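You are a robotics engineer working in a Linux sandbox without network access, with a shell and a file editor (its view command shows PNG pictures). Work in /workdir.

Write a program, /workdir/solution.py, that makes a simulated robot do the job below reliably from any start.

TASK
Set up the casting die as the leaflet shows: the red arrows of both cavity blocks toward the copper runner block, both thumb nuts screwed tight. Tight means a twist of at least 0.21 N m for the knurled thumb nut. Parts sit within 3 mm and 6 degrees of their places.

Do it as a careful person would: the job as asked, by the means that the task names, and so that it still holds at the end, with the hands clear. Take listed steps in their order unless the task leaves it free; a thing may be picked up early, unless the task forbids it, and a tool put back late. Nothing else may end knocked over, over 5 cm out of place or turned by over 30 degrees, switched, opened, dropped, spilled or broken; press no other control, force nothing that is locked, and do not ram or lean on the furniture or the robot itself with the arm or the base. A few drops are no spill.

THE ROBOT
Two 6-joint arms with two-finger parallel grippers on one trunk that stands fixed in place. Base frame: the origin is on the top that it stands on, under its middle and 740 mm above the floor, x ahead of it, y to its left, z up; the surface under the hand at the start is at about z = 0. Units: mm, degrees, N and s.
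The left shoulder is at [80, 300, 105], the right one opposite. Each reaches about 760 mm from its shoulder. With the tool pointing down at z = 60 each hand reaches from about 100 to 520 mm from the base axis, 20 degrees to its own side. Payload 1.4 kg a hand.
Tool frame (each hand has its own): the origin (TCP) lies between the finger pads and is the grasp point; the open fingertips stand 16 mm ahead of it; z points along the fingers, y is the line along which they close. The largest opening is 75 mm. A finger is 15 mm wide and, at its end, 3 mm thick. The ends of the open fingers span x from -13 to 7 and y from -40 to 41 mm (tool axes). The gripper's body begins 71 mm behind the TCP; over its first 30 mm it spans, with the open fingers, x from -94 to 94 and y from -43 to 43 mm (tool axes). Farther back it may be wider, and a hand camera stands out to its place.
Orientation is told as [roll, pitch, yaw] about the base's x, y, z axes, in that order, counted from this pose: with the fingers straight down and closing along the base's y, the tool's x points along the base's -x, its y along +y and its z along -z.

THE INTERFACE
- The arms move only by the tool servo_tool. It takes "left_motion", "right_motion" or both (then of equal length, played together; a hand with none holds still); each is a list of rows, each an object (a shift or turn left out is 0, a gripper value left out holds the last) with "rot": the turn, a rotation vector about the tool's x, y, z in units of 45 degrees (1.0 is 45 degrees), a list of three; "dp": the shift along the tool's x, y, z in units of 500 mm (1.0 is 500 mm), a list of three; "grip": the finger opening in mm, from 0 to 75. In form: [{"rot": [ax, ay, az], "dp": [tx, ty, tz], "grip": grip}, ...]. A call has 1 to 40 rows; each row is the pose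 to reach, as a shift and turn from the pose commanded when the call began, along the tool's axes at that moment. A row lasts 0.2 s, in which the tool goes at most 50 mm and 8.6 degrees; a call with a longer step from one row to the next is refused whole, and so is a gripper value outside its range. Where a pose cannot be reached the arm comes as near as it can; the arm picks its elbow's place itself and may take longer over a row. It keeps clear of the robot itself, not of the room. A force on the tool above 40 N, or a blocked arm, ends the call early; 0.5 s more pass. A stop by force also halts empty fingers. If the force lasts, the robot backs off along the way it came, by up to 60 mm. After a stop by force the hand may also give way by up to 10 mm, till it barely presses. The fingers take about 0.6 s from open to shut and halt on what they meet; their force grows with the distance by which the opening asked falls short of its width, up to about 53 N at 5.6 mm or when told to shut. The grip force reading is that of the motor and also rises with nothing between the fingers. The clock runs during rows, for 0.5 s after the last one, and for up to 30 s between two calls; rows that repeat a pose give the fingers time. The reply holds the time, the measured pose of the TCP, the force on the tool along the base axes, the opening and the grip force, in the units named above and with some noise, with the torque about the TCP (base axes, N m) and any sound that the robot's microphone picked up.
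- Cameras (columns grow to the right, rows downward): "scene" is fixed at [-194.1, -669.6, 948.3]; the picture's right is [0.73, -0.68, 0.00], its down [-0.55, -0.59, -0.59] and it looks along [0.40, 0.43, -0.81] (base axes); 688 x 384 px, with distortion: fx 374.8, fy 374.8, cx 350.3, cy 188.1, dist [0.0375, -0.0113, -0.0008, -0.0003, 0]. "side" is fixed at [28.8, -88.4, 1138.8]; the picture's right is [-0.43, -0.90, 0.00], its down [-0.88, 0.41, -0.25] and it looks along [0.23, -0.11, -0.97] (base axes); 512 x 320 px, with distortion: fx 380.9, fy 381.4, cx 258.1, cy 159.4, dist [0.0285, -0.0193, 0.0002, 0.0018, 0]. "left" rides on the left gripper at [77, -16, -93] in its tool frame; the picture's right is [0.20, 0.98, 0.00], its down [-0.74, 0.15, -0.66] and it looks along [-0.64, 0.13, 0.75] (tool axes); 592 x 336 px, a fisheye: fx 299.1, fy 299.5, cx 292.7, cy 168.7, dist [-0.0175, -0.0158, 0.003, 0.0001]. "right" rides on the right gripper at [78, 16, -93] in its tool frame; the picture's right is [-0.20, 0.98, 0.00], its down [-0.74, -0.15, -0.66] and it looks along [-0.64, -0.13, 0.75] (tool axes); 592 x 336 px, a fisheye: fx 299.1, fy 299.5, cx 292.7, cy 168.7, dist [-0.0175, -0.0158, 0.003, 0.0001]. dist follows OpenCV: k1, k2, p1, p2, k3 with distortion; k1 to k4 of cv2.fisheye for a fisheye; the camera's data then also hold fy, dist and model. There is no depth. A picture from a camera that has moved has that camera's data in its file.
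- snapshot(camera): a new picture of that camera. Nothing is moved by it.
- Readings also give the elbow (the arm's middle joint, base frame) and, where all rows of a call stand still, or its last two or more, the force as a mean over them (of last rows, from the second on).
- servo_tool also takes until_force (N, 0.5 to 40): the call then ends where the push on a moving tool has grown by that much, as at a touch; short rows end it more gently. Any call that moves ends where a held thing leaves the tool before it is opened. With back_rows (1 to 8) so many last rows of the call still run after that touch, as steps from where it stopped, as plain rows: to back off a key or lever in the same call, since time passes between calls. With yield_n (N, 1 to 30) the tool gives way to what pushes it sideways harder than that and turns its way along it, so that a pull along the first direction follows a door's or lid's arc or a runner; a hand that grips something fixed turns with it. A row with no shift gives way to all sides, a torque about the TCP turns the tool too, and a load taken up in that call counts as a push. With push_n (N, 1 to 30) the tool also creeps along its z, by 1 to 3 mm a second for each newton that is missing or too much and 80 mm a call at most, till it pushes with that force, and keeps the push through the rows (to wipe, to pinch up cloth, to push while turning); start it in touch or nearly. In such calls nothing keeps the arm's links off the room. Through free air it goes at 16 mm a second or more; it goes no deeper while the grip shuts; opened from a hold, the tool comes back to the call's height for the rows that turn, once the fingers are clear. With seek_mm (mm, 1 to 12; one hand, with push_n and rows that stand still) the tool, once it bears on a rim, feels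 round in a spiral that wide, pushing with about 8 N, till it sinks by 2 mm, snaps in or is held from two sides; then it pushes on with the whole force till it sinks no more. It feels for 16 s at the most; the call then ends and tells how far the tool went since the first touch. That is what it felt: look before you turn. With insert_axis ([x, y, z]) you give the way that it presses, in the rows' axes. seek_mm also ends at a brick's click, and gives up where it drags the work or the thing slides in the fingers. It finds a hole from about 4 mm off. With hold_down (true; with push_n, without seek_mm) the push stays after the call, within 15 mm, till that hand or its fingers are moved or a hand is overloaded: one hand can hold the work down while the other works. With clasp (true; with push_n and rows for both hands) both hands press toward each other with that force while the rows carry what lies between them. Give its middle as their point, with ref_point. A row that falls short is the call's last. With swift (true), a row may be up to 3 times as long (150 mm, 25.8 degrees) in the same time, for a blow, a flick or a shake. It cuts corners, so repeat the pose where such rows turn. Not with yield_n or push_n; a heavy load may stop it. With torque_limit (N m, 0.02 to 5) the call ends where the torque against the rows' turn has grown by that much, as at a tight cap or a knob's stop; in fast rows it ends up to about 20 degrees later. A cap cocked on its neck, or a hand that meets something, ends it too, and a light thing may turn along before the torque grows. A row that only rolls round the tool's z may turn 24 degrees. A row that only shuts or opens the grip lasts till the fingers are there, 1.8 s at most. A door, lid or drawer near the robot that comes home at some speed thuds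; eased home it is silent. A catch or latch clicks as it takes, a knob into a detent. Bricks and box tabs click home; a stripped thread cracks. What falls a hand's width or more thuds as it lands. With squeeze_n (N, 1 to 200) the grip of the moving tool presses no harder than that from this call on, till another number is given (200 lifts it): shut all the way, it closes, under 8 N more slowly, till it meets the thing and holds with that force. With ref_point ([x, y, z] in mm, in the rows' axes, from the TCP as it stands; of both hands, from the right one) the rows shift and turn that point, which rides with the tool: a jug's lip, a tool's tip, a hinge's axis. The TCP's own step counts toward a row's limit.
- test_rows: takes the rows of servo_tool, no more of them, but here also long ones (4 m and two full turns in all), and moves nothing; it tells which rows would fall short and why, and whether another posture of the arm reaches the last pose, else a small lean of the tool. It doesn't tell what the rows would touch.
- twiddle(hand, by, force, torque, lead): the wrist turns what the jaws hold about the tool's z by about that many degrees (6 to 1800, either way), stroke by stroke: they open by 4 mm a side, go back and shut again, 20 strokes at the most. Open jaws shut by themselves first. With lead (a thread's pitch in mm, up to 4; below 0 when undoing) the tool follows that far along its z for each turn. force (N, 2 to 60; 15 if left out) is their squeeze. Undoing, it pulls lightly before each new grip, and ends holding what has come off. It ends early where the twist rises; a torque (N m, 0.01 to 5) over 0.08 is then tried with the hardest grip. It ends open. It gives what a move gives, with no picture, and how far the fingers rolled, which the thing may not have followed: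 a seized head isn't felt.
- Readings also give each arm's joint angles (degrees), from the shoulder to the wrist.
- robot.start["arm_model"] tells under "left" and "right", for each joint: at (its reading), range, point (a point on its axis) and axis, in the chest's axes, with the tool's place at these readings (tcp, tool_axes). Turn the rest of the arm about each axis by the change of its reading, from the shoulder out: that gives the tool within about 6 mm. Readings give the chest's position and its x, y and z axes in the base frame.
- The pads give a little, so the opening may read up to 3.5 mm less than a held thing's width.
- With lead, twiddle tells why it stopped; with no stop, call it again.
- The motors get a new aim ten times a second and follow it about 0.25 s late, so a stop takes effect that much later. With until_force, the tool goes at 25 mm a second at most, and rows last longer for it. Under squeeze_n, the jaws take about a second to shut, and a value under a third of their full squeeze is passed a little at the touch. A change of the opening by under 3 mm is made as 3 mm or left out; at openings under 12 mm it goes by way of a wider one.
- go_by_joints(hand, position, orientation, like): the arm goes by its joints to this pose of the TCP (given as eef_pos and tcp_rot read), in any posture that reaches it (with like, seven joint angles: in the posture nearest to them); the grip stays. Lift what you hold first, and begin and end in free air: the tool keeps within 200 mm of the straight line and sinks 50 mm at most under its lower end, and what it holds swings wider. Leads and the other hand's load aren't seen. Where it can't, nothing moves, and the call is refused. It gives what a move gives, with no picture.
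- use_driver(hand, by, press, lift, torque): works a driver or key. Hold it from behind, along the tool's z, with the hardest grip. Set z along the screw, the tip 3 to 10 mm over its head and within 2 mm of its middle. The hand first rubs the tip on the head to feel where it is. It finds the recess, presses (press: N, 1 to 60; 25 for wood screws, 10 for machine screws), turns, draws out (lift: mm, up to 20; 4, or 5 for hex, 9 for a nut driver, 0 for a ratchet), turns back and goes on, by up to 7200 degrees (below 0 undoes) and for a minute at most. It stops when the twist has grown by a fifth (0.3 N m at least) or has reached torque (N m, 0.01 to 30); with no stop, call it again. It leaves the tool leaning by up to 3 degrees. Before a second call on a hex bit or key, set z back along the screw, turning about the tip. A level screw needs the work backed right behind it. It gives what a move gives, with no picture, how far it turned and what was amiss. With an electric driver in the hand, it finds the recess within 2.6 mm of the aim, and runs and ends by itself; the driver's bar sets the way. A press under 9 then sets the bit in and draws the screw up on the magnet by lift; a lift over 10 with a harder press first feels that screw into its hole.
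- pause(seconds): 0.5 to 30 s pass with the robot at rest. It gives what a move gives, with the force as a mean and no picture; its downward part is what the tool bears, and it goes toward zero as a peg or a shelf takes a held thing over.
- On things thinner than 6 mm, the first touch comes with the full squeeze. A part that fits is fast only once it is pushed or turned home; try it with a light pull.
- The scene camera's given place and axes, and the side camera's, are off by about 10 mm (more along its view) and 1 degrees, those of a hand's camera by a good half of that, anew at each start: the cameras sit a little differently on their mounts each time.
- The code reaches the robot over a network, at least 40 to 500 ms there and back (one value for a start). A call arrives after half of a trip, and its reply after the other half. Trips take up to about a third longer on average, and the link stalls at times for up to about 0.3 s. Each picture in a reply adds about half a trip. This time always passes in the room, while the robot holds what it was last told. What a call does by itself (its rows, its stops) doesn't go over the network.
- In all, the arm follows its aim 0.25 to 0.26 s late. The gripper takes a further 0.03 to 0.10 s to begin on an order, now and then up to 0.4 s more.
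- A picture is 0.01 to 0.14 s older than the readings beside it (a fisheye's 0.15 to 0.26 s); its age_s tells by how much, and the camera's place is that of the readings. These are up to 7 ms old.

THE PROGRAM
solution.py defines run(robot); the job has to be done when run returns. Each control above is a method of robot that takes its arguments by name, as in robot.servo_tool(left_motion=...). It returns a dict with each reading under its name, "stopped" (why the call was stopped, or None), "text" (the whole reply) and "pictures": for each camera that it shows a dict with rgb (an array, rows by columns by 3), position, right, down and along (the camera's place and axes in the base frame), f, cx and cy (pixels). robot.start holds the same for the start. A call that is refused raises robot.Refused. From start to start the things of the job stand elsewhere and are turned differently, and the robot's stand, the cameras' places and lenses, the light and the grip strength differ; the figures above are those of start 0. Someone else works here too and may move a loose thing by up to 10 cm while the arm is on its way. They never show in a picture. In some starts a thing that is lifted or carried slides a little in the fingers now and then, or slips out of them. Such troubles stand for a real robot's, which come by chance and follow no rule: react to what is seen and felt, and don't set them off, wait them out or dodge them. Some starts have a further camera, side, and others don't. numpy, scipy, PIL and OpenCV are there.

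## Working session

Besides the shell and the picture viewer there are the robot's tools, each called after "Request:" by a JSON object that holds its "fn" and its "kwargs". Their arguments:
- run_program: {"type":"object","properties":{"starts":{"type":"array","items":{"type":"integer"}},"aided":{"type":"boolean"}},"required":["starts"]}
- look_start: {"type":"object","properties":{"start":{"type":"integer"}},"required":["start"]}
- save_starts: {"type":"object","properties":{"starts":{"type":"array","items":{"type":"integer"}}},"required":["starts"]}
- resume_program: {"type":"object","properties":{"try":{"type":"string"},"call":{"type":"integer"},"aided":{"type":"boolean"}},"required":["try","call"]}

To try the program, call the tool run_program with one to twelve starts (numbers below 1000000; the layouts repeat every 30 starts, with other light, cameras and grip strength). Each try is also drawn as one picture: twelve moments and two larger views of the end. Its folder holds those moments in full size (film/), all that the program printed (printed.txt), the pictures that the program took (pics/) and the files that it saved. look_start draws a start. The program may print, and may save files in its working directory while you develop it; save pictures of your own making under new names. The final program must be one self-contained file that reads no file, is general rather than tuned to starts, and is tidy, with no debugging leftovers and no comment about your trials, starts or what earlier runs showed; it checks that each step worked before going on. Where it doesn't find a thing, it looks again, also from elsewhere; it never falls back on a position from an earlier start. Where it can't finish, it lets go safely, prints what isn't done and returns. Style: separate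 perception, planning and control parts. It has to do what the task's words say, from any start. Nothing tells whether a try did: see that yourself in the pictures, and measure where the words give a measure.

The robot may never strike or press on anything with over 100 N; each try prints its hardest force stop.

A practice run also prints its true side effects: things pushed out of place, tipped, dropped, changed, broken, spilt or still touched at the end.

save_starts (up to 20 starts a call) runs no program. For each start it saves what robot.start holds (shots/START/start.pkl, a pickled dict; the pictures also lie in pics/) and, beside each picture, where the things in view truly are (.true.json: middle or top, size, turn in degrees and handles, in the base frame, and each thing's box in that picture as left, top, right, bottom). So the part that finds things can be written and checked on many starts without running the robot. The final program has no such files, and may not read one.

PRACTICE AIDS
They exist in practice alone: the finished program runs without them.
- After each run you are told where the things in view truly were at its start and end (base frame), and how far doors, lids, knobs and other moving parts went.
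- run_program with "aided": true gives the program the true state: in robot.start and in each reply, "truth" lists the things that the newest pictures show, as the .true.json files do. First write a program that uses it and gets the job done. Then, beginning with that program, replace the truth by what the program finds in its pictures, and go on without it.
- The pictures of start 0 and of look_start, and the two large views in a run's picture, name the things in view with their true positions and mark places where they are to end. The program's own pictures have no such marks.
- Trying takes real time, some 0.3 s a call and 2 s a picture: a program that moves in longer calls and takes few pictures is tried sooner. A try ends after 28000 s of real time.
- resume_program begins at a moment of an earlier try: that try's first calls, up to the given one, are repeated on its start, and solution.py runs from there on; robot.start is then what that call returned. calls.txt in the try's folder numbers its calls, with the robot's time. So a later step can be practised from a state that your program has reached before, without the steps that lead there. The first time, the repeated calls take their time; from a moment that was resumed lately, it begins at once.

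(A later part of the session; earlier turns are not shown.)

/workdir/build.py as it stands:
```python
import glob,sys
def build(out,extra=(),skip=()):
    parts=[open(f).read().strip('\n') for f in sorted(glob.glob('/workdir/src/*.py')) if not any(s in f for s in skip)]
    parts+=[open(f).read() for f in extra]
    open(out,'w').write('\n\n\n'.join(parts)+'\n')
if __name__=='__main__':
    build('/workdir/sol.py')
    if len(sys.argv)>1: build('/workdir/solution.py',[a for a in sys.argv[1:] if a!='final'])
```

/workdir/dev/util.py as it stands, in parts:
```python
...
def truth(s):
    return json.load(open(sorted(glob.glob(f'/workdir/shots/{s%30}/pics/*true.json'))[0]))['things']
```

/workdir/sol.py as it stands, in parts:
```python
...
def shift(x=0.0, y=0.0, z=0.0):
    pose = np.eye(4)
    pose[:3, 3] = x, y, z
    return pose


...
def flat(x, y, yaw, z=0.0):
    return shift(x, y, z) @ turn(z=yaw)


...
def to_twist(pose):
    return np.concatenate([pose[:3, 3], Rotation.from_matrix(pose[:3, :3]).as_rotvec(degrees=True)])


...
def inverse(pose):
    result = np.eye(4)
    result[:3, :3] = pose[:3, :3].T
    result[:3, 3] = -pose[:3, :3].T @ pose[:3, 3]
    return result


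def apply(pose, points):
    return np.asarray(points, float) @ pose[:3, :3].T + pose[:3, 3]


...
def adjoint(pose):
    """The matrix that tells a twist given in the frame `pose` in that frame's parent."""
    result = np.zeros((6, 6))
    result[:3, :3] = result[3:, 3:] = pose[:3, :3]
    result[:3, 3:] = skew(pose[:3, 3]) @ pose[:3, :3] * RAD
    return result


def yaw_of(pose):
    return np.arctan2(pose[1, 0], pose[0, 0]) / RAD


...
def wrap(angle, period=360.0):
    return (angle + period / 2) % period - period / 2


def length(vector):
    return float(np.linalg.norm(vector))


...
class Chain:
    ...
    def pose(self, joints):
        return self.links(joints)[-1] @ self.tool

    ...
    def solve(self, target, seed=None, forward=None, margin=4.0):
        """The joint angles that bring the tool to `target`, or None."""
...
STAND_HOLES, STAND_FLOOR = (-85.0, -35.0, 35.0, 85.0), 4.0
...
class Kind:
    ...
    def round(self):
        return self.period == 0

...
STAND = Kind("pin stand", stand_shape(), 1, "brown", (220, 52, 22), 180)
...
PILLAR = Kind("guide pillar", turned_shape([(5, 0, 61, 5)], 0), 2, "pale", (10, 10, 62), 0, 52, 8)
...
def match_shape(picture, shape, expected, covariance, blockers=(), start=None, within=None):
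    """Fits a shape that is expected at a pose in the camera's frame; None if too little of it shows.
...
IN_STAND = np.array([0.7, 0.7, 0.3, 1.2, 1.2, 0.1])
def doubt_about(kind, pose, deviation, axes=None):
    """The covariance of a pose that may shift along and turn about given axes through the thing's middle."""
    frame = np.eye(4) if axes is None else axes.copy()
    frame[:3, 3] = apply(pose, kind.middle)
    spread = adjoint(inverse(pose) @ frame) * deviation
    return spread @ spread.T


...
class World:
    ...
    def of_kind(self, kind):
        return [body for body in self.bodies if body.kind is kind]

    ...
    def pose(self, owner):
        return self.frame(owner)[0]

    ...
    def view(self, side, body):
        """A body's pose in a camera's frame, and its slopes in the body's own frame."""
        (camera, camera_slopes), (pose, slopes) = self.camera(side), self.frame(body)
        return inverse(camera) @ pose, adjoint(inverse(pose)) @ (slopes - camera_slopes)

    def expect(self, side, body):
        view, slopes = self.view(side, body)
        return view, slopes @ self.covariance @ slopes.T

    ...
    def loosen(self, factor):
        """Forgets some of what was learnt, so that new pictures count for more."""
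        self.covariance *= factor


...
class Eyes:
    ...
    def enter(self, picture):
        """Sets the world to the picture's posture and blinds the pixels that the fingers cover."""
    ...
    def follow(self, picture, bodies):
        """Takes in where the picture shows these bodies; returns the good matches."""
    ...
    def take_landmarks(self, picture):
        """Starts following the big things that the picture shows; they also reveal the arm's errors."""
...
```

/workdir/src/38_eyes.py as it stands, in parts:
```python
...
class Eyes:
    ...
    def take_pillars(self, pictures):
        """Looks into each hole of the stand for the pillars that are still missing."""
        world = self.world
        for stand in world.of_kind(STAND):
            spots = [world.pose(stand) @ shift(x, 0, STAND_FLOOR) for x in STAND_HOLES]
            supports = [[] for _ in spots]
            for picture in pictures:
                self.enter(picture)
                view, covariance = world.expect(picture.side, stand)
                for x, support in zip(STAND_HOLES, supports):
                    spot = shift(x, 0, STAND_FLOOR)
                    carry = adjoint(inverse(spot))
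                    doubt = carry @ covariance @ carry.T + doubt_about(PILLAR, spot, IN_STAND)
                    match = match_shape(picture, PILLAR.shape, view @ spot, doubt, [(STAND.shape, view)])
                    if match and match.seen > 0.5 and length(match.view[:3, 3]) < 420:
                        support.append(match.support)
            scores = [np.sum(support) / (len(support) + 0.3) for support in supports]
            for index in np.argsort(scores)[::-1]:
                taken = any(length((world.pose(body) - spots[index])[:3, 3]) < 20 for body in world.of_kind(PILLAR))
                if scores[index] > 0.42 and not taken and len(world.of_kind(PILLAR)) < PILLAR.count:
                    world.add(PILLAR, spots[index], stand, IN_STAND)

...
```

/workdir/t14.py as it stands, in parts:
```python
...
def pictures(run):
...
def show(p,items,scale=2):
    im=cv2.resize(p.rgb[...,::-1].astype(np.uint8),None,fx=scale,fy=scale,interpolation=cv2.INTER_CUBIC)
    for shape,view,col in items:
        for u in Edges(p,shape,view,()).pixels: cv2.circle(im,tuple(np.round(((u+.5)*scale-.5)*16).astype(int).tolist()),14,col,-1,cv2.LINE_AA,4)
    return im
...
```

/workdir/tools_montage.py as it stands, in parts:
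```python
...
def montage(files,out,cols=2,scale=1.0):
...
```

```bash
cd /workdir && cat dev/rec.py dev/survey.py dev/util.py t14.py t15.py t16.py; ls runs; ls runs/009_start0; python3 t_list.py | head -50
```

```text
import pickle as _pk, time as _tm, traceback as _tb
np.set_printoptions(precision=2,suppress=True,linewidth=200)
class _Rec:
    def __init__(s,robot):
        s._r=robot;s.start=robot.start;s.Refused=robot.Refused;s.log=[]
    def __getattr__(s,name):
        f=getattr(s._r,name)
        def g(**kw):
            try: o=f(**kw)
            except s.Refused as e:
                s.log.append((name,kw,str(e)));raise
            c=dict(o);c['pictures']={k:{a:(b if a!='rgb' else cv2.imencode('.png',b)[1]) for a,b in p.items()} for k,p in o.get('pictures',{}).items()}
            s.log.append((name,kw,c));return o
        return g
_run=run
def run(robot):
    r=_Rec(robot);t=_tm.process_time()
    try: _run(r)
    except Exception: _tb.print_exc()
    finally:
        _pk.dump((robot.start,r.log),open('log.pkl','wb'));print('cpu',round(_tm.process_time()-t),'calls',len(r.log))
VIEWS=[(0, 200, 145, 110, 0),(15, 200, 145, 60, 0),(75, 200, 145, 60, 0),(60, 330, 190, 0, -15),(90, 290, 145, -110, 0),(60, 290, 145, -110, 0),(35, 330, 190, 0, -15),(0, 200, 145, -60, 0),(0, 200, 145, -110, 0),(-70,200,145,-40,0),(-30, 200, 145, -60, 0), (-30, 330, 190, 0, -15),(-10,220,150,0,0)]
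def run(robot):
    arms=[Arm(robot,s) for s in('left','right')]
    for a in arms: a.jump(a.chain.solve(a.chain.polar(0,270,150)))
    for a in arms:
        for b,r,z,roll,pitch in VIEWS:
            q=a.chain.solve(a.chain.polar(b*a.outward,r,z,roll*a.outward,pitch))
            a.play(a.steps(a.aim,q)+[q]);robot.snapshot(camera=a.side)
            if np.abs(a.joints-q).max()>1.6 or a.reply['stopped']: print(a.side,b,r,a.joints-q,a.reply['stopped'])
        q=a.chain.solve(a.chain.polar(40*a.outward,200,150));a.play(a.steps(a.aim,q))
import sys;sys.path.insert(0,'/workdir')
import pickle,glob,json,cv2,numpy as np
from tools_montage import montage
np.set_printoptions(precision=2,suppress=True,linewidth=200)
def load(run):
    st,log=pickle.load(open(glob.glob(f'/workdir/runs/{run}*/log.pkl')[0],'rb'))
    for n,k,o in log:
        if isinstance(o,dict):
            for p in o['pictures'].values(): p['rgb']=cv2.imdecode(p['rgb'],1)
    return st,log
def truth(s):
    return json.load(open(sorted(glob.glob(f'/workdir/shots/{s%30}/pics/*true.json'))[0]))['things']
from t13 import *
def pictures(run):
    st,log=load(run);arms,W=setup(st);P=[]
    for n,k,o in log:
        if n=='snapshot':
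            a=arms[k['camera']];P.append(Picture(o['pictures'][a.side],a.side,(a.joints.copy(),a.aim-a.joints),a.gap))
        elif n=='go_by_joints':
            a=arms[k['hand']];a.read(o);a.aim=np.array(k['like'])[MOVING_JOINTS]
        else:
            a=arms['left' if 'left_motion' in k else 'right'];r=k[a.side+'_motion'][-1];a.read(o)
            a.aim=a.chain.solve(a.chain.pose(a.aim)@from_twist(np.r_[np.array(r['dp'])*500,np.array(r['rot'])*45]),a.joints,margin=-9)
            if o['stopped']: a.aim=a.joints.copy()
    E=Eyes(W)
    for side in SIDES:
        p=Picture(st['pictures'][side],side,(arms[side].joints,np.zeros(6)),75)
        W.absorb(side,W.fingers[side],E.find_fingers(p))
    return W,E,P
def show(p,items,scale=2):
    im=cv2.resize(p.rgb[...,::-1].astype(np.uint8),None,fx=scale,fy=scale,interpolation=cv2.INTER_CUBIC)
    for shape,view,col in items:
        for u in Edges(p,shape,view,()).pixels: cv2.circle(im,tuple(np.round(((u+.5)*scale-.5)*16).astype(int).tolist()),14,col,-1,cv2.LINE_AA,4)
    return im
if __name__=='__main__':
  for run in sys.argv[1:]:
    W,E,P=pictures(run);print(run)
    for i,p in enumerate(P):
        E.enter(p);t=time.time()
        S=E.sight(p,LANDMARKS)
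        if S: print(i,' | '.join(f"{s.kind.name[:5]} {s.middle[:2].round()} {yaw_of(s.pose):.0f} o{s.outline:.2f} s{s.match.support:.2f} v{s.match.seen:.2f}" for s in S),round(time.time()-t,2))
from t14 import *
NAME={'copper runner block':COPPER,'cavity block':CAVITY,'slot core':CORE,'cover block':COVER,'thick washer':WASHER,'guide pillar':PILLAR,'clamp plate':PLATE,'sprue bush':BUSH,'pouring cone':CONE,'knurled thumb nut':NUT,'die bolster':BOLSTER,'wooden pin stand':STAND}
def compare(W,start):
    T=[(NAME[t['name']],np.array(t['centre']),t) for t in truth(start)]
    pairs=[]
    for k,c,t in T:
        bs=W.of_kind(k)
        if not bs: print('MISSING',k.name);continue
        b=min(bs,key=lambda b:length(apply(W.pose(b),k.middle)-c));pairs.append((b,c,t))
    A=np.array([apply(W.pose(b),b.kind.middle) for b,c,t in pairs]);B=np.array([c for b,c,t in pairs])
    from scipy.optimize import least_squares
    f=lambda x:(apply(flat(*x),A)-B)
    x=least_squares(lambda x:f(x)[:,:2].ravel(),np.zeros(3),loss='cauchy').x
    print('gauge',x,'rms',np.sqrt((f(x)**2).mean(0)),len(W.bodies))
    for (b,c,t),e in zip(pairs,f(x)):
        dy=wrap(yaw_of(W.pose(b))+x[2]-t['yaw'],b.kind.period) if b.kind.period else 0
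        if length(e)>3 or abs(dy)>2.5 or abs(tilt_of(W.pose(b))-t['tilt'])>4: print('  OFF',b.kind.name,e,round(dy,1),round(tilt_of(W.pose(b))),t['tilt'])
if __name__=='__main__':
  ims=[]
  for run in sys.argv[1:]:
    W,E,P=pictures(run);print(run);t=time.time()
    P=P[:13][::-1]+P[13:][::-1]
    for p in P: E.enter(p);E.take_landmarks(p)
    W.loosen(4)
    for p in P: E.enter(p);E.follow(p,W.bodies)
    t1=time.time();E.take_loose(P,LOOSE);t2=time.time();E.take_pillars(P)
    B=Bench();votes={}
    for p in P:
        E.enter(p)
        for b in E.follow(p,W.bodies):
            if b.kind is CAVITY: votes.setdefault(b,[]).append(int(E.arrows_ahead(p,b)))
        B.take(p,W)
    for b,v in votes.items():
        if sum(v)<0: b.origin=W.pose(b)@turn(z=180);W.mean[b.slot]=0
    print(t1-t,t2-t1,time.time()-t2,list(votes.values()),B.ahead,B.left,B.right)
    compare(W,int(run.split('start')[1]))
    im=np.dstack([B.other*80,B.wood*120,np.minimum(B.heights*2,255)]).astype(np.uint8)
    for b in W.bodies: im[B.index(apply(W.pose(b),b.kind.shape.points))]=255
    ims.append(im[::-1,::-1].copy())
  montage(ims,'v/f.png',2,4)
from t15 import *
rows=[];crops=[]
for run in sys.argv[1:]:
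    W,E,P=pictures(run);calibrate(W,E,P)
    T=truth(int(run.split('start')[1]));c=[t for t in T if 'copper' in t['name']][0]
    for p in P:
        E.enter(p);cam=W.camera(p.side)[0];v=apply(inverse(cam),c['centre']);u=p.project(v)
        if v[2]>0 and length(v)<450 and p.shows(u) and 30<u[0]<560 and 30<u[1]<300:
            x,y=u.astype(int);col=p.colours(p.grey);sl=np.s_[y-30:y+30,x-30:x+30]
            r,g,b=np.moveaxis(np.log(cv2.GaussianBlur(p.rgb,(0,0),.8)+6),-1,0);a=r-b;t=g-(r+b)/2;w=col['wood']
            a,t,g=[k-np.median(k[w]) for k in(a,t,g)]
            m=a[sl]>.3
            if m.sum()>20 and len(crops)<48 and len(crops)%12<12:
              if len(rows)%3==0: print(np.percentile(a[sl][m],[10,50,90]),np.percentile(t[sl][m],[10,50,90]),np.percentile(g[sl][m],[10,50,90]))
              rows.append(1)
              crops+=[p.rgb[sl][...,::-1].astype(np.uint8),np.dstack([col['wood'],col['brass'],col['copper']])[sl].astype(np.uint8)*255]
montage(crops,'v/f.png',12,2.5)
002_start1
004_start1
005_start1
006_start1
007_start1
007_start12
007_start7
008_start1
008_start7
009_start0
009_start10
009_start12
009_start18
009_start23
009_start7
calls.txt
film
film.png
log.pkl
pics
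printed.txt
solution.py
0 16 ['scene', 'right', 'left', 'side'] copp(453,148,-128) cavi(116,35,-134) core(176,-165,108) cove(289,75,-130) wash(132,109,-5) cavi(335,-363,-98) core(179,-675,140) cove(181,-315,-87) wash(227,-579,31) pill(125,-462,-89) pill(174,-462,-89) plat(435,-146,-87) bush(484,-377,-4) cone(387,-278,3) nut(122,-53,122) nut(293,-552,-122)
1 16 ['scene', 'right', 'left', 'side'] copp(484,273,47) cavi(136,31,99) core(241,356,-88) cove(133,-86,-136) wash(289,301,78) cavi(274,-348,-77) core(454,-184,-73) cove(152,-213,54) wash(378,-294,-66) pill(265,-440,-114) pill(311,-460,-114) plat(422,65,81) bush(367,-144,50) cone(451,-330,121) nut(191,121,-100) nut(151,-487,11)
2 16 ['scene', 'right', 'left', 'side'] copp(504,234,27) cavi(284,311,-145) core(273,43,-86) cove(94,-143,-32) wash(227,155,12) cavi(322,-389,-95) core(473,-343,92) cove(435,-472,-61) wash(370,-167,-124) pill(165,-594,-64) pill(210,-572,-64) plat(460,-124,-90) bush(494,-445,-123) cone(163,-428,131) nut(377,128,-141) nut(207,-213,171)
3 16 ['scene', 'right', 'left', 'side'] copp(229,85,-97) cavi(334,72,-138) core(530,162,-121) cove(92,-125,41) wash(416,24,-97) cavi(250,-441,172) core(251,-697,-87) cove(183,-237,-110) wash(328,-406,5) pill(128,-566,-107) pill(175,-581,-107) plat(464,-191,-88) bush(230,-653,-17) cone(189,-538,144) nut(198,7,73) nut(368,-544,139)
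4 16 ['scene', 'right', 'left', 'side'] copp(188,178,-38) cavi(324,128,73) core(190,-60,144) cove(242,32,-173) wash(166,41,162) cavi(393,-682,142) core(110,-154,140) cove(143,-434,-133) wash(111,-558,93) pill(232,-567,-91) pill(282,-567,-91) plat(436,-173,-88) bush(395,-518,0) cone(464,-279,-109) nut(365,-199,173) nut(427,-403,-70)
5 16 ['scene', 'right', 'left', 'side'] copp(428,117,116) cavi(179,68,162) core(159,-185,132) cove(125,-95,-10) wash(381,4,153) cavi(345,-487,-38) core(430,-505,73) cove(215,-773,-61) wash(144,-387,106) pill(245,-665,-90) pill(295,-665,-90) plat(413,-231,-84) bush(392,-739,68) cone(143,-579,-57) nut(251,-69,-111) nut(124,-505,-23)
6 16 ['scene', 'right', 'left', 'side'] copp(344,334,-2) cavi(143,120,85) core(547,302,1) cove(186,244,108) wash(325,449,-119) cavi(437,-224,-39) core(185,-40,-36) cove(261,-173,-28) wash(354,-217,162) pill(222,-409,-86) pill(272,-405,-86) plat(428,95,-107) bush(503,-334,-23) cone(404,-26,-164) nut(408,282,128) nut(155,-228,-177)
7 16 ['scene', 'right', 'left', 'side'] copp(466,620,-101) cavi(235,670,12) core(143,542,34) cove(384,433,-11) wash(122,399,163) cavi(349,41,-178) core(102,102,-88) cove(377,-216,-135) wash(144,-257,21) pill(232,-35,-89) pill(282,-35,-89) plat(412,250,-97) bush(458,-85,95) cone(145,-146,76) nut(349,589,85) nut(212,-105,-151)
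8 16 ['scene', 'right', 'left', 'side'] copp(216,659,43) cavi(132,441,-85) core(332,409,35) cove(395,591,-127) wash(181,169,0) cavi(207,-254,48) core(360,42,-143) cove(269,44,-50) wash(481,-251,-38) pill(148,-69,-115) pill(193,-90,-115) plat(454,304,-86) bush(421,203,86) cone(125,-4,-128) nut(229,443,143) nut(408,-108,111)
9 16 ['scene', 'right', 'left', 'side'] copp(519,413,158) cavi(174,228,-89) core(489,278,91) cove(221,425,151) wash(123,385,-154) cavi(163,39,-162) core(189,-365,3) cove(522,-138,-109) wash(153,-108,-167) pill(245,-265,-90) pill(295,-265,-90) plat(410,206,-80) bush(476,-257,155) cone(304,-159,110) nut(348,447,152) nut(62,-95,-35)
10 16 ['scene', 'right', 'left', 'side'] copp(296,239,153) cavi(145,23,178) core(1,225,-59) cove(349,131,3) wash(215,11,-87) cavi(369,-429,135) core(384,-300,82) cove(8,-112,19) wash(28,-499,48) pill(157,-630,-76) pill(206,-619,-76) plat(326,-88,-90) bush(258,-649,149) cone(250,-441,82) nut(-63,-52,5) nut(310,-522,-173)
11 16 ['scene', 'right', 'left', 'side'] copp(394,216,-165) cavi(513,321,63) core(213,81,76) cove(298,317,-167) wash(199,268,-87) cavi(142,-114,67) core(410,-153,27) cove(134,30,-8) wash(467,-192,60) pill(257,-279,-104) pill(306,-291,-104) plat(415,38,-79) bush(444,-438,-47) cone(176,-270,146) nut(386,336,93) nut(295,-451,-10)
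12 16 ['scene', 'right', 'left', 'side'] copp(311,314,-144) cavi(139,401,31) core(464,-54,69) cove(168,69,119) wash(157,210,-168) cavi(149,-56,62) core(571,-243,55) cove(464,-382,167) wash(28,-140,-86) pill(203,-388,-109) pill(250,-404,-109) plat(397,-7,-88) bush(500,-274,174) cone(247,-224,-44) nut(379,356,-150) nut(372,-278,-6)
13 16 ['scene', 'right', 'left', 'side'] copp(282,578,174) cavi(118,493,-67) core(179,183,-86) cove(418,385,-140) wash(181,384,5) cavi(162,-74,72) core(141,85,-89) cove(252,-82,96) wash(382,3,-82) pill(310,-246,-70) pill(357,-230,-70) plat(449,158,-96) bush(284,-353,-76) cone(360,-343,127) nut(285,327,172) nut(193,55,-146)
14 16 ['scene', 'right', 'left', 'side'] copp(188,-126,148) cavi(90,90,117) core(467,-283,67) cove(210,22,107) wash(212,-53,-11) cavi(272,-478,36) core(430,-454,-145) cove(450,-747,165) wash(204,-474,179) pill(245,-665,-90) pill(295,-665,-90) plat(393,-239,-97) bush(120,-566,11) cone(268,-595,-159) nut(343,42,147) nut(111,-533,69)
15 16 ['scene', 'right', 'left', 'side'] copp(205,105,-137) cavi(350,99,20) core(322,163,165) cove(70,-97,109) wash(427,230,154) cavi(116,-466,-174) core(438,-562,-125) cove(341,-450,62) wash(294,-667,30) pill(230,-548,-88) plat(398,-250,79) bush(423,-400,-73) cone(198,-439,-168) nut(444,84,132) nut(368,-648,59) bols(285,-160,-90)
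16 16 ['scene', 'right', 'left', 'side'] copp(124,-26,45) cavi(320,48,1) core(390,18,-91) cove(230,-31,5) wash(447,140,77) cavi(369,-523,-41) core(417,-610,100) cove(140,-405,-136) wash(111,-610,-70) pill(241,-678,-100) pill(290,-687,-100) plat(431,-237,-106) bush(161,-531,119) cone(255,-572,-104) nut(119,-160,-49) nut(277,-441,-156)
17 16 ['scene', 'right', 'left', 'side'] copp(335,37,-146) cavi(141,31,167) core(464,161,-144) cove(309,297,-124) wash(375,100,8) cavi(86,-137,14) core(299,-679,-155) cove(511,-422,43) wash(176,-251,-21) pill(200,-556,-75) pill(248,-543,-75) plat(422,-166,-74) bush(296,-434,-42) cone(386,-424,-118) nut(186,121,-12) nut(127,-639,98)
18 16 ['scene', 'right', 'left', 'side'] copp(297,79,-29) cavi(179,167,140) core(376,168,167) cove(398,87,-168) wash(79,-179,-69) cavi(385,-477,164) core(40,-546,167) cove(400,-759,51) wash(484,-657,146) pill(209,-662,-91) pill(259,-663,-91) plat(398,-192,-82) bush(417,-292,7) cone(271,-490,-95) nut(449,14,-70) nut(382,-590,41)
19 16 ['scene', 'right', 'left', 'side'] copp(262,216,-66) cavi(367,236,-103) core(135,32,-128) cove(326,347,65) wash(286,277,149) cavi(176,-473,164) core(144,-33,15) cove(61,-102,-36) wash(378,54,-122) pill(286,-430,-72) pill(334,-414,-72) plat(438,26,-91) bush(360,-172,-150) cone(482,-282,63) nut(407,402,-86) nut(245,-134,-56)
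20 16 ['scene', 'right', 'left', 'side'] copp(260,644,-127) cavi(375,577,48) core(44,488,171) cove(205,499,97) wash(329,419,105) cavi(265,17,-2) core(138,82,-46) cove(477,-31,-48) wash(343,-69,-145) pill(296,-185,-93) pill(346,-188,-93) plat(392,292,88) bush(423,91,-149) cone(183,-7,-146) nut(425,670,31) nut(357,21,-118)
21 16 ['scene', 'right', 'left', 'side'] copp(139,113,27) cavi(266,282,72) core(496,307,92) cove(375,311,-7) wash(183,426,121) cavi(169,-67,-78) core(507,-381,77) cove(426,-493,-144) wash(427,-250,114) pill(239,-366,-89) pill(289,-365,-89) plat(422,21,80) bush(473,-461,-160) cone(170,-389,-116) nut(155,370,105) nut(390,-297,84)
22 16 ['scene', 'right', 'left', 'side'] copp(408,357,37) cavi(408,510,-82) core(309,471,-12) cove(106,92,-17) wash(228,414,-133) cavi(458,-131,-40) core(540,-165,-166) cove(203,-75,72) wash(325,-356,63) pill(253,-281,-84) pill(302,-276,-84) plat(435,146,-92) bush(165,-211,69) cone(336,-178,48) nut(530,470,-166) nut(361,-45,43)
23 16 ['scene', 'right', 'left', 'side'] copp(355,391,2) cavi(209,206,-115) core(-18,93,107) cove(339,273,64) wash(129,265,17) cavi(121,-60,146) core(367,-239,136) cove(-34,-363,97) wash(524,-247,25) pill(250,-428,-94) pill(300,-431,-94) plat(366,-3,-102) bush(146,-224,11) cone(345,-332,-85) nut(157,73,-91) nut(90,-143,160)
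24 16 ['scene', 'right', 'left', 'side'] copp(427,219,81) cavi(160,8,12) core(314,166,4) cove(519,251,-150) wash(212,317,114) cavi(407,-275,4) core(368,-132,47) cove(394,-449,55) wash(153,-195,135) pill(146,-525,-53) pill(186,-495,-53) plat(452,-49,93) bush(196,-347,1) cone(406,-376,-87) nut(218,114,-35) nut(43,-131,144)
25 16 ['scene', 'right', 'left', 'side'] copp(431,443,172) cavi(140,476,173) core(200,629,-102) cove(342,529,-145) wash(447,581,156) cavi(131,78,137) core(253,113,60) cove(20,-139,1) wash(367,75,70) pill(272,-150,-89) pill(322,-149,-89) plat(395,253,86) bush(292,-60,47) cone(416,205,-75) nut(245,537,-33) nut(370,14,-152)
26 16 ['scene', 'right', 'left', 'side'] copp(406,249,58) cavi(46,126,-143) core(512,320,121) cove(258,159,117) wash(260,319,-3) cavi(238,-244,15) core(342,-314,-176) cove(116,-47,146) wash(380,-520,45) pill(271,-458,-90) pill(321,-457,-90) plat(411,-90,78) cone(323,-378,-38) nut(145,92,-55) nut(160,-141,67) stan(356,-457,-90)
27 16 ['scene', 'right', 'left', 'side'] copp(279,397,-141) cavi(101,144,-78) core(374,418,-77) cove(308,236,-97) wash(514,417,-114) cavi(336,-289,-160) core(192,-105,162) cove(111,-146,87) wash(353,-447,-171) pill(252,-374,-89) pill(302,-372,-89) plat(385,25,95) bush(251,-214,-39) cone(342,-206,-111) nut(405,314,-73) nut(496,-188,6)
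28 16 ['scene', 'right', 'left', 'side'] copp(250,698,-156) cavi(190,259,83) core(443,501,108) cove(237,456,-13) wash(226,569,-154) cavi(140,10,-111) core(212,-203,-64) cove(494,-1,-25) wash(131,217,-123) pill(310,-168,-90) pill(360,-167,-90) plat(417,296,-93) bush(367,8,28) cone(370,97,-105) nut(409,566,-145) nut(428,-96,101)
29 16 ['scene', 'right', 'left', 'side'] copp(263,404,-119) cavi(179,219,-88) core(434,390,-55) cove(392,539,-20) wash(370,392,-104) cavi(112,72,-40) core(114,-160,13) cove(395,-52,157) wash(134,-6,-48) pill(271,-325,-68) pill(318,-307,-68) plat(403,190,84) bush(372,-193,96) cone(408,128,145) nut(278,525,-145) nut(485,-172,78)
```

View /workdir/start0/pics/000_scene.png

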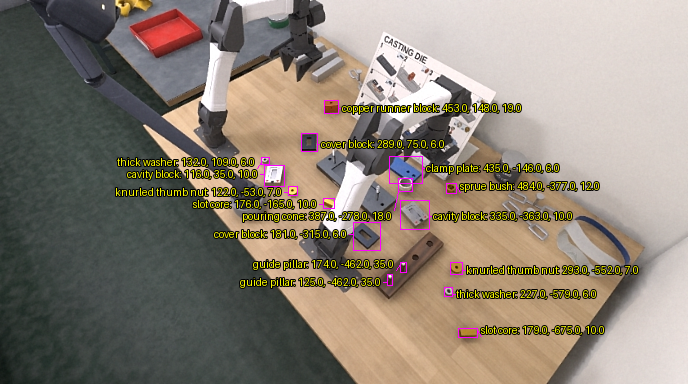

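```bash
cd /workdir && cat t13.py | head -30; cat > t18.py <<'E'
from t15 import *
crops=[]
for run in sys.argv[1:]:
    W,E,P=pictures(run);print(run)
    P=P[:13][::-1]+P[13:][::-1]
    for i,p in enumerate(P):
        E.enter(p);E.take_landmarks(p)
    W.loosen(4)
    for p in P: E.enter(p);E.follow(p,W.bodies)
    stand=W.of_kind(STAND)[0]
    T=truth(int(run.split('start')[1]));st=[t for t in T if 'stand' in t['name']][0]
    print([apply(inverse(flat(*st['centre'][:2],st['yaw'])),t['centre']).round(1) for t in T if 'pillar' in t['name']], wrap(yaw_of(W.pose(stand))-st['yaw']))
    n=0
    for i,p in enumerate(P):
        E.enter(p);view,cov=W.expect(p.side,stand);out=[];items=[(STAND.shape,view,(0,255,0))]
        for x in STAND_HOLES:
            spot=shift(x,0,STAND_FLOOR);carry=adjoint(inverse(spot))
            m=match_shape(p,PILLAR.shape,view@spot,carry@cov@carry.T+doubt_about(PILLAR,spot,IN_STAND),[(STAND.shape,view)])
            out.append(None if m is None else (round(m.support,2),round(m.seen,2),round(length(m.view[:3,3]))))
            if m: items.append((PILLAR.shape,m.view,(0,0,255)))
        if any(o and o[2]<420 for o in out):
            print(i,out)
            if n<4: crops.append(show(p,items,1));n+=1
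montage(crops,'v/f.png',4,0.8)
E
python3 t18.py 009_start0 009_start18 009_start10 009_start12
```

```text
from dev.util import *
from sol import *
import time
class R: pass
def setup(st):
    r=R();r.start=st;arms={s:Arm(r,s) for s in SIDES}
    mounts={s:inverse(arms[s].reading)@from_axes(st['pictures'][s]['position'],[st['pictures'][s][k] for k in('right','down','along')]) for s in SIDES}
    W=World({s:arms[s].chain for s in SIDES},mounts)
    for s in SIDES: W.set_posture(s,arms[s].joints,np.zeros(6))
    return arms,W
if __name__=='__main__':
  g,M=pickle.load(open('v/fing.pkl','rb'))
  for s in range(30):
    st=pickle.load(open(f'shots/{s}/start.pkl','rb'));arms,W=setup(st);E=Eyes(W)
    for k,side in enumerate(SIDES):
        p=Picture(st['pictures'][side],side,(arms[side].joints,np.zeros(6)),arms[side].gap);t=time.time()
        m=E.find_fingers(p);W.absorb(side,W.fingers[side],m)
        d=W.mean[W.errors[side]['mount']]-M[2*s+k]
        if m.support<.8 or abs(d).max()>1 or s<2: print(s,side,round(m.support,2),m.count,W.mean[W.errors[side]['mount']],d,round(time.time()-t,2))
009_start0Traceback (most recent call last):
  File "/workdir/t18.py", line 11, in <module>
    T=truth(int(run.split('start')[1]));st=[t for t in T if 'stand' in t['name']][0]
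                                           ~~~~~~~~~~~~~~~~~~~~~~~~~~~~~~~~~~~~~~^^^
IndexError: list index out of range
```

```bash
cd /workdir && sed -i "s/T=truth(int(run.split('start')\[1\]));st=.*/T=truth(int(run.split('start')[1]))/; s/^    print(\[apply(inverse(flat.*/    print([apply(inverse(W.pose(stand)),t['centre']).round(1) for t in T if 'pillar' in t['name']])/" t18.py && python3 t18.py 009_start0 009_start18 009_start10 009_start12
```

```text
009_start0
[array([-82. ,   0.9,  34.8]), array([-33. ,  -0.3,  34.9])]
13 [None, None, (np.float64(0.03), 0.68, 314), (np.float64(0.04), 0.68, 324)]
20 [(np.float64(0.63), 0.68, 256), (np.float64(0.52), 0.68, 258), (np.float64(0.03), 0.68, 275), (np.float64(0.07), 0.68, 298)]
21 [(np.float64(0.29), 0.47, 291), None, None, (np.float64(0.03), 0.68, 401)]
23 [(np.float64(0.3), 0.68, 238), None, None, None]
24 [None, None, (np.float64(0.02), 0.68, 299), (np.float64(0.04), 0.68, 301)]
25 [(np.float64(0.46), 0.68, 372), (np.float64(0.46), 0.68, 350), (np.float64(0.04), 0.68, 329), None]
009_start18
[array([-107.8,   -5.7,   34.8]), array([-57.9,  -7.9,  34.9])]
19 [(np.float64(0.51), 0.68, 353), (np.float64(0.57), 0.68, 351), (np.float64(0.06), 0.68, 360), (np.float64(0.12), 0.64, 375)]
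20 [None, (np.float64(0.53), 0.68, 269), (np.float64(0.14), 0.68, 307), (np.float64(0.05), 0.68, 341)]
22 [(np.float64(0.61), 0.68, 303), (np.float64(0.46), 0.68, 312), (np.float64(0.07), 0.53, 337), (np.float64(0.07), 0.68, 362)]
23 [(np.float64(0.57), 0.68, 308), (np.float64(0.51), 0.54, 320), None, None]
009_start10
[array([-79.3,  -0.3,  35. ]), array([-29.1,  -1.1,  35. ])]
13 [None, None, None, (np.float64(0.14), 0.27, 415)]
19 [(np.float64(0.38), 0.68, 338), (np.float64(0.42), 0.68, 321), (np.float64(0.08), 0.68, 309), (np.float64(0.03), 0.68, 311)]
20 [None, (np.float64(0.76), 0.2, 230), (np.float64(0.1), 0.68, 253), (np.float64(0.06), 0.68, 280)]
21 [(np.float64(0.51), 0.29, 279), (np.float64(0.61), 0.47, 309), (np.float64(0.1), 0.68, 360), (np.float64(0.12), 0.68, 399)]
22 [(np.float64(0.39), 0.68, 290), (np.float64(0.41), 0.68, 285), (np.float64(0.12), 0.68, 292), (np.float64(0.09), 0.68, 306)]
23 [(np.float64(0.45), 0.68, 300), (np.float64(0.45), 0.68, 293), (np.float64(0.03), 0.68, 299), None]
24 [None, (np.float64(0.59), 0.39, 420), (np.float64(0.1), 0.68, 406), (np.float64(0.05), 0.68, 404)]
009_start12
[array([82.2,  0.7, 34.8]), array([32.6,  0.5, 34.9])]
13 [(np.float64(0.07), 0.68, 344), (np.float64(0.11), 0.68, 314), (np.float64(0.4), 0.68, 282), (np.float64(0.47), 0.32, 268)]
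18 [(np.float64(0.04), 0.68, 294), (np.float64(0.07), 0.68, 266), None, None]
19 [(np.float64(0.05), 0.64, 279), None, None, None]
20 [(np.float64(0.09), 0.68, 360), (np.float64(0.02), 0.68, 340), None, None]
24 [None, (np.float64(0.05), 0.39, 286), (np.float64(0.5), 0.68, 266), (np.float64(0.45), 0.68, 262)]
25 [(np.float64(0.04), 0.68, 318), (np.float64(0.02), 0.42, 302), (np.float64(0.5), 0.68, 293), (np.float64(0.49), 0.69, 297)]
```

View /workdir/v/f.png

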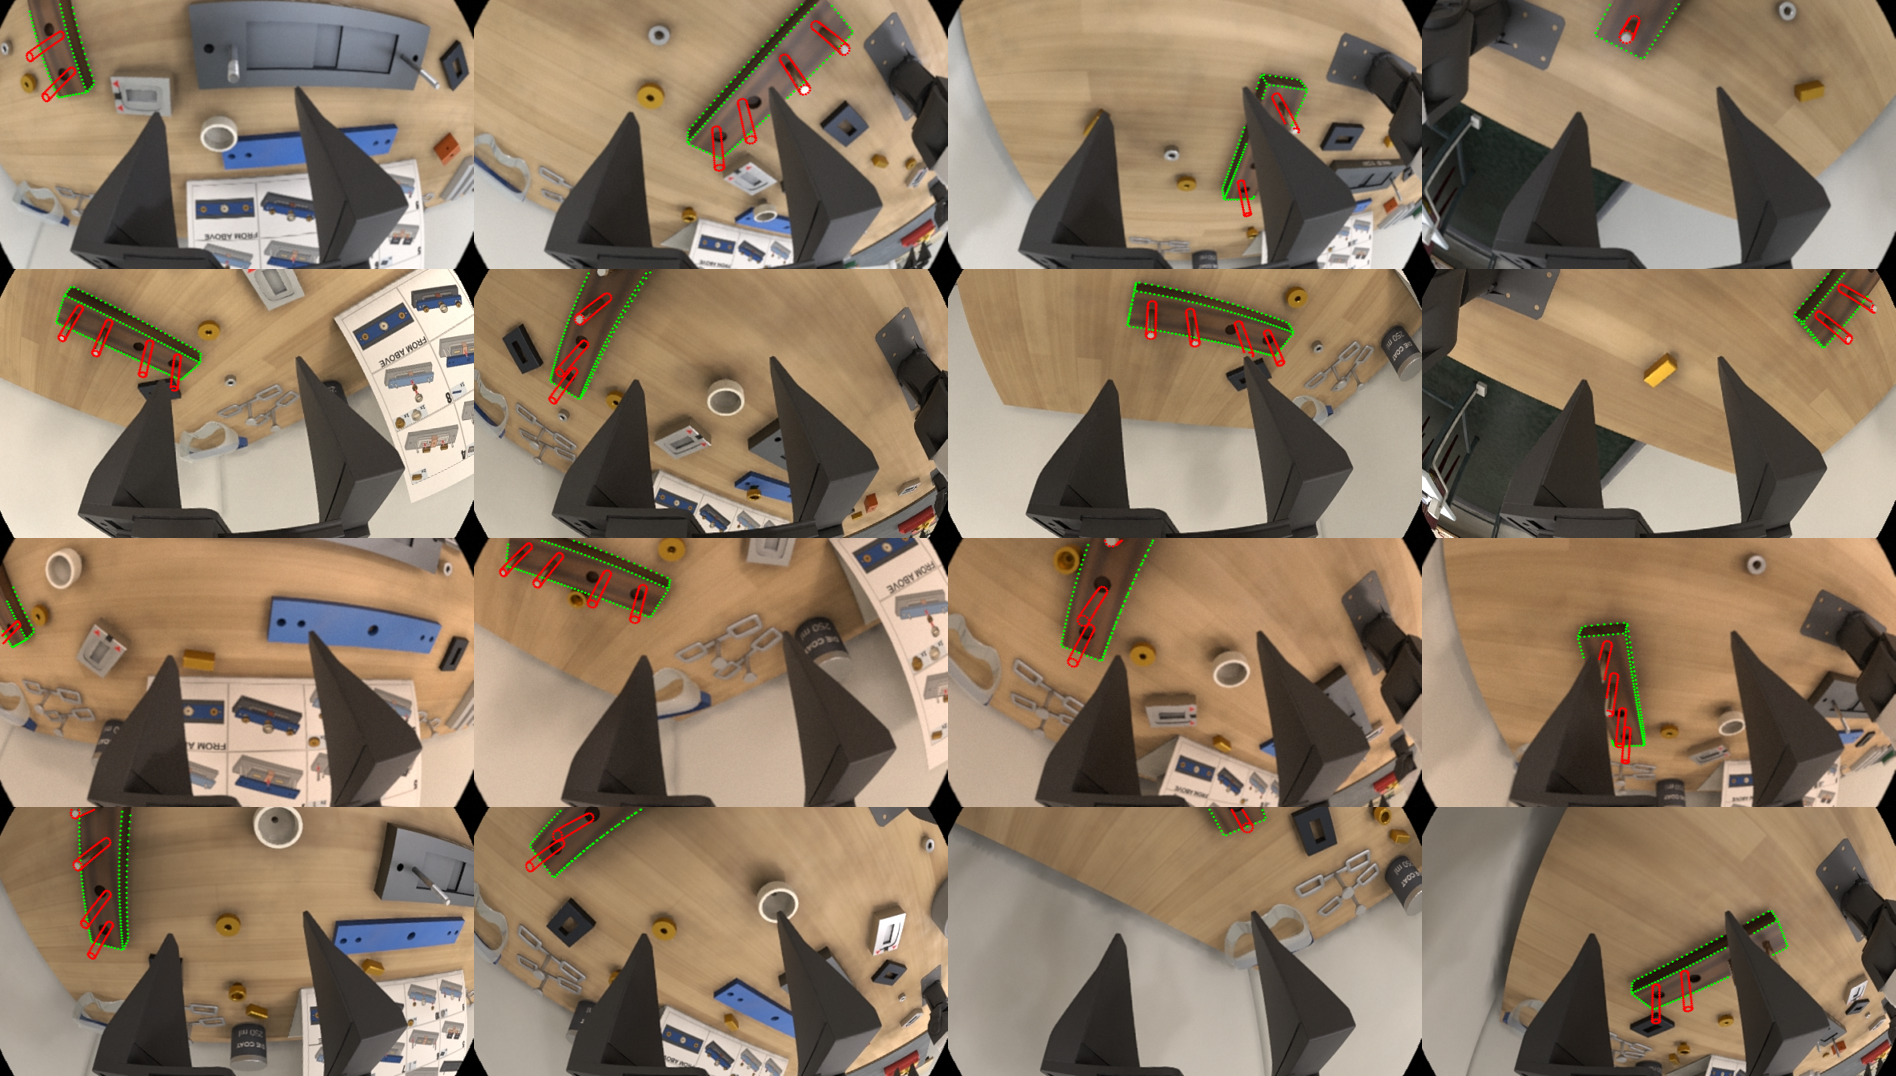

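```bash
cd /workdir && sed -i 's/if scores\[index\] > 0.42/if scores[index] > 0.24/' src/38_eyes.py && python3 build.py && cat > t19.py <<'E'
from t15 import *
crops=[]
for run in sys.argv[1:]:
    W,E,P=pictures(run);print(run)
    P=P[:13][::-1]+P[13:][::-1]
    ab=W.absorb
    def absorb(side,b,m):
        v,c=W.expect(side,b);d=to_twist(inverse(v)@m.view)
        S=c+np.linalg.inv(m.information+1e-6*np.eye(6))
        print('  ',i,side,b.kind.name,'sup %.2f seen %.2f'%(m.support,m.seen),d,'maha %.1f'%(d@np.linalg.solve(S,d)),np.sqrt(np.diag(c)));items.append((b.kind.shape,m.view,(0,255,0)));ab(side,b,m)
    W.absorb=absorb
    for i,p in enumerate(P):
        items=[];E.enter(p);E.take_landmarks(p);
        if items: crops.append(show(p,items,1))
montage(crops,'v/f.png',4,0.8)
E
python3 t19.py 009_start23
```

```text
009_start23
   0 left clamp plate sup 0.65 seen 0.68 [ 5.62  6.99  4.32 -1.18 -0.53  0.36] maha 1.3 [21.33 21.8  13.33  2.57  2.14  6.88]
   2 left bolster sup 0.73 seen 0.96 [11.11  4.93  1.69  0.01  0.91  0.9 ] maha 3.2 [12.48 12.61  3.11  1.03  0.89  6.32]
   3 left clamp plate sup 0.59 seen 0.91 [-8.57  5.26 -2.02  0.47  0.8   0.83] maha 7.1 [9.47 7.61 2.91 0.46 0.41 0.45]
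   3 left bolster sup 0.79 seen 0.49 [-2.2  -0.22 -0.47 -0.01  0.08  0.32] maha 3.1 [1.62 1.16 1.01 0.22 0.24 0.27]
   4 left bolster sup 0.71 seen 0.94 [-0.35  1.05  0.91  0.02  0.19 -0.23] maha 1.3 [1.18 1.41 1.44 0.34 0.28 0.21]
   13 right clamp plate sup 0.93 seen 1.00 [-26.24  -9.02   2.36   1.22  -0.78  -0.43] maha 11.5 [15.99 24.57 14.33  2.51  2.21  3.51]
   13 right pin stand sup 0.84 seen 1.00 [ -7.82 -24.45  -1.61   0.03  -0.17  -0.5 ] maha 5.9 [12.72 10.78  3.13  0.3   0.78  6.04]
   15 right clamp plate sup 0.72 seen 0.50 [-0.68  6.05 -5.92  0.96  0.53  0.08] maha 15.1 [2.84 1.83 2.8  0.51 0.47 0.25]
   15 right bolster sup 0.69 seen 0.99 [21.7  -3.07  2.51  0.03 -0.44  0.11] maha 291.0 [1.5  0.79 1.48 0.41 0.3  0.27]
   16 right clamp plate sup 0.55 seen 1.00 [-2.3  -3.43  7.68 -0.98 -0.66 -0.42] maha 16.8 [1.69 1.62 2.09 0.39 0.3  0.25]
   18 right clamp plate sup 0.84 seen 0.62 [-2.07 -1.61 -1.78 -0.07  0.34 -0.12] maha 5.5 [1.04 1.33 1.05 0.25 0.22 0.22]
   18 right pin stand sup 0.54 seen 0.56 [-1.14 -0.9   0.21  0.03  0.19  0.28] maha 3.5 [0.98 0.6  0.86 0.15 0.23 0.23]
   20 right pin stand sup 0.77 seen 0.77 [ 0.14 -2.37  2.15 -0.01  0.45  0.17] maha 6.6 [1.76 1.21 1.05 0.36 0.35 0.23]
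   24 right pin stand sup 0.64 seen 0.86 [ 0.51 -3.21 -1.51 -0.68 -0.38  0.07] maha 10.4 [1.27 1.07 0.79 0.31 0.27 0.21]
   25 right pin stand sup 0.65 seen 0.88 [-0.15  0.96  0.31  0.05  0.14 -0.2 ] maha 2.2 [1.06 0.76 0.68 0.24 0.25 0.22]
```

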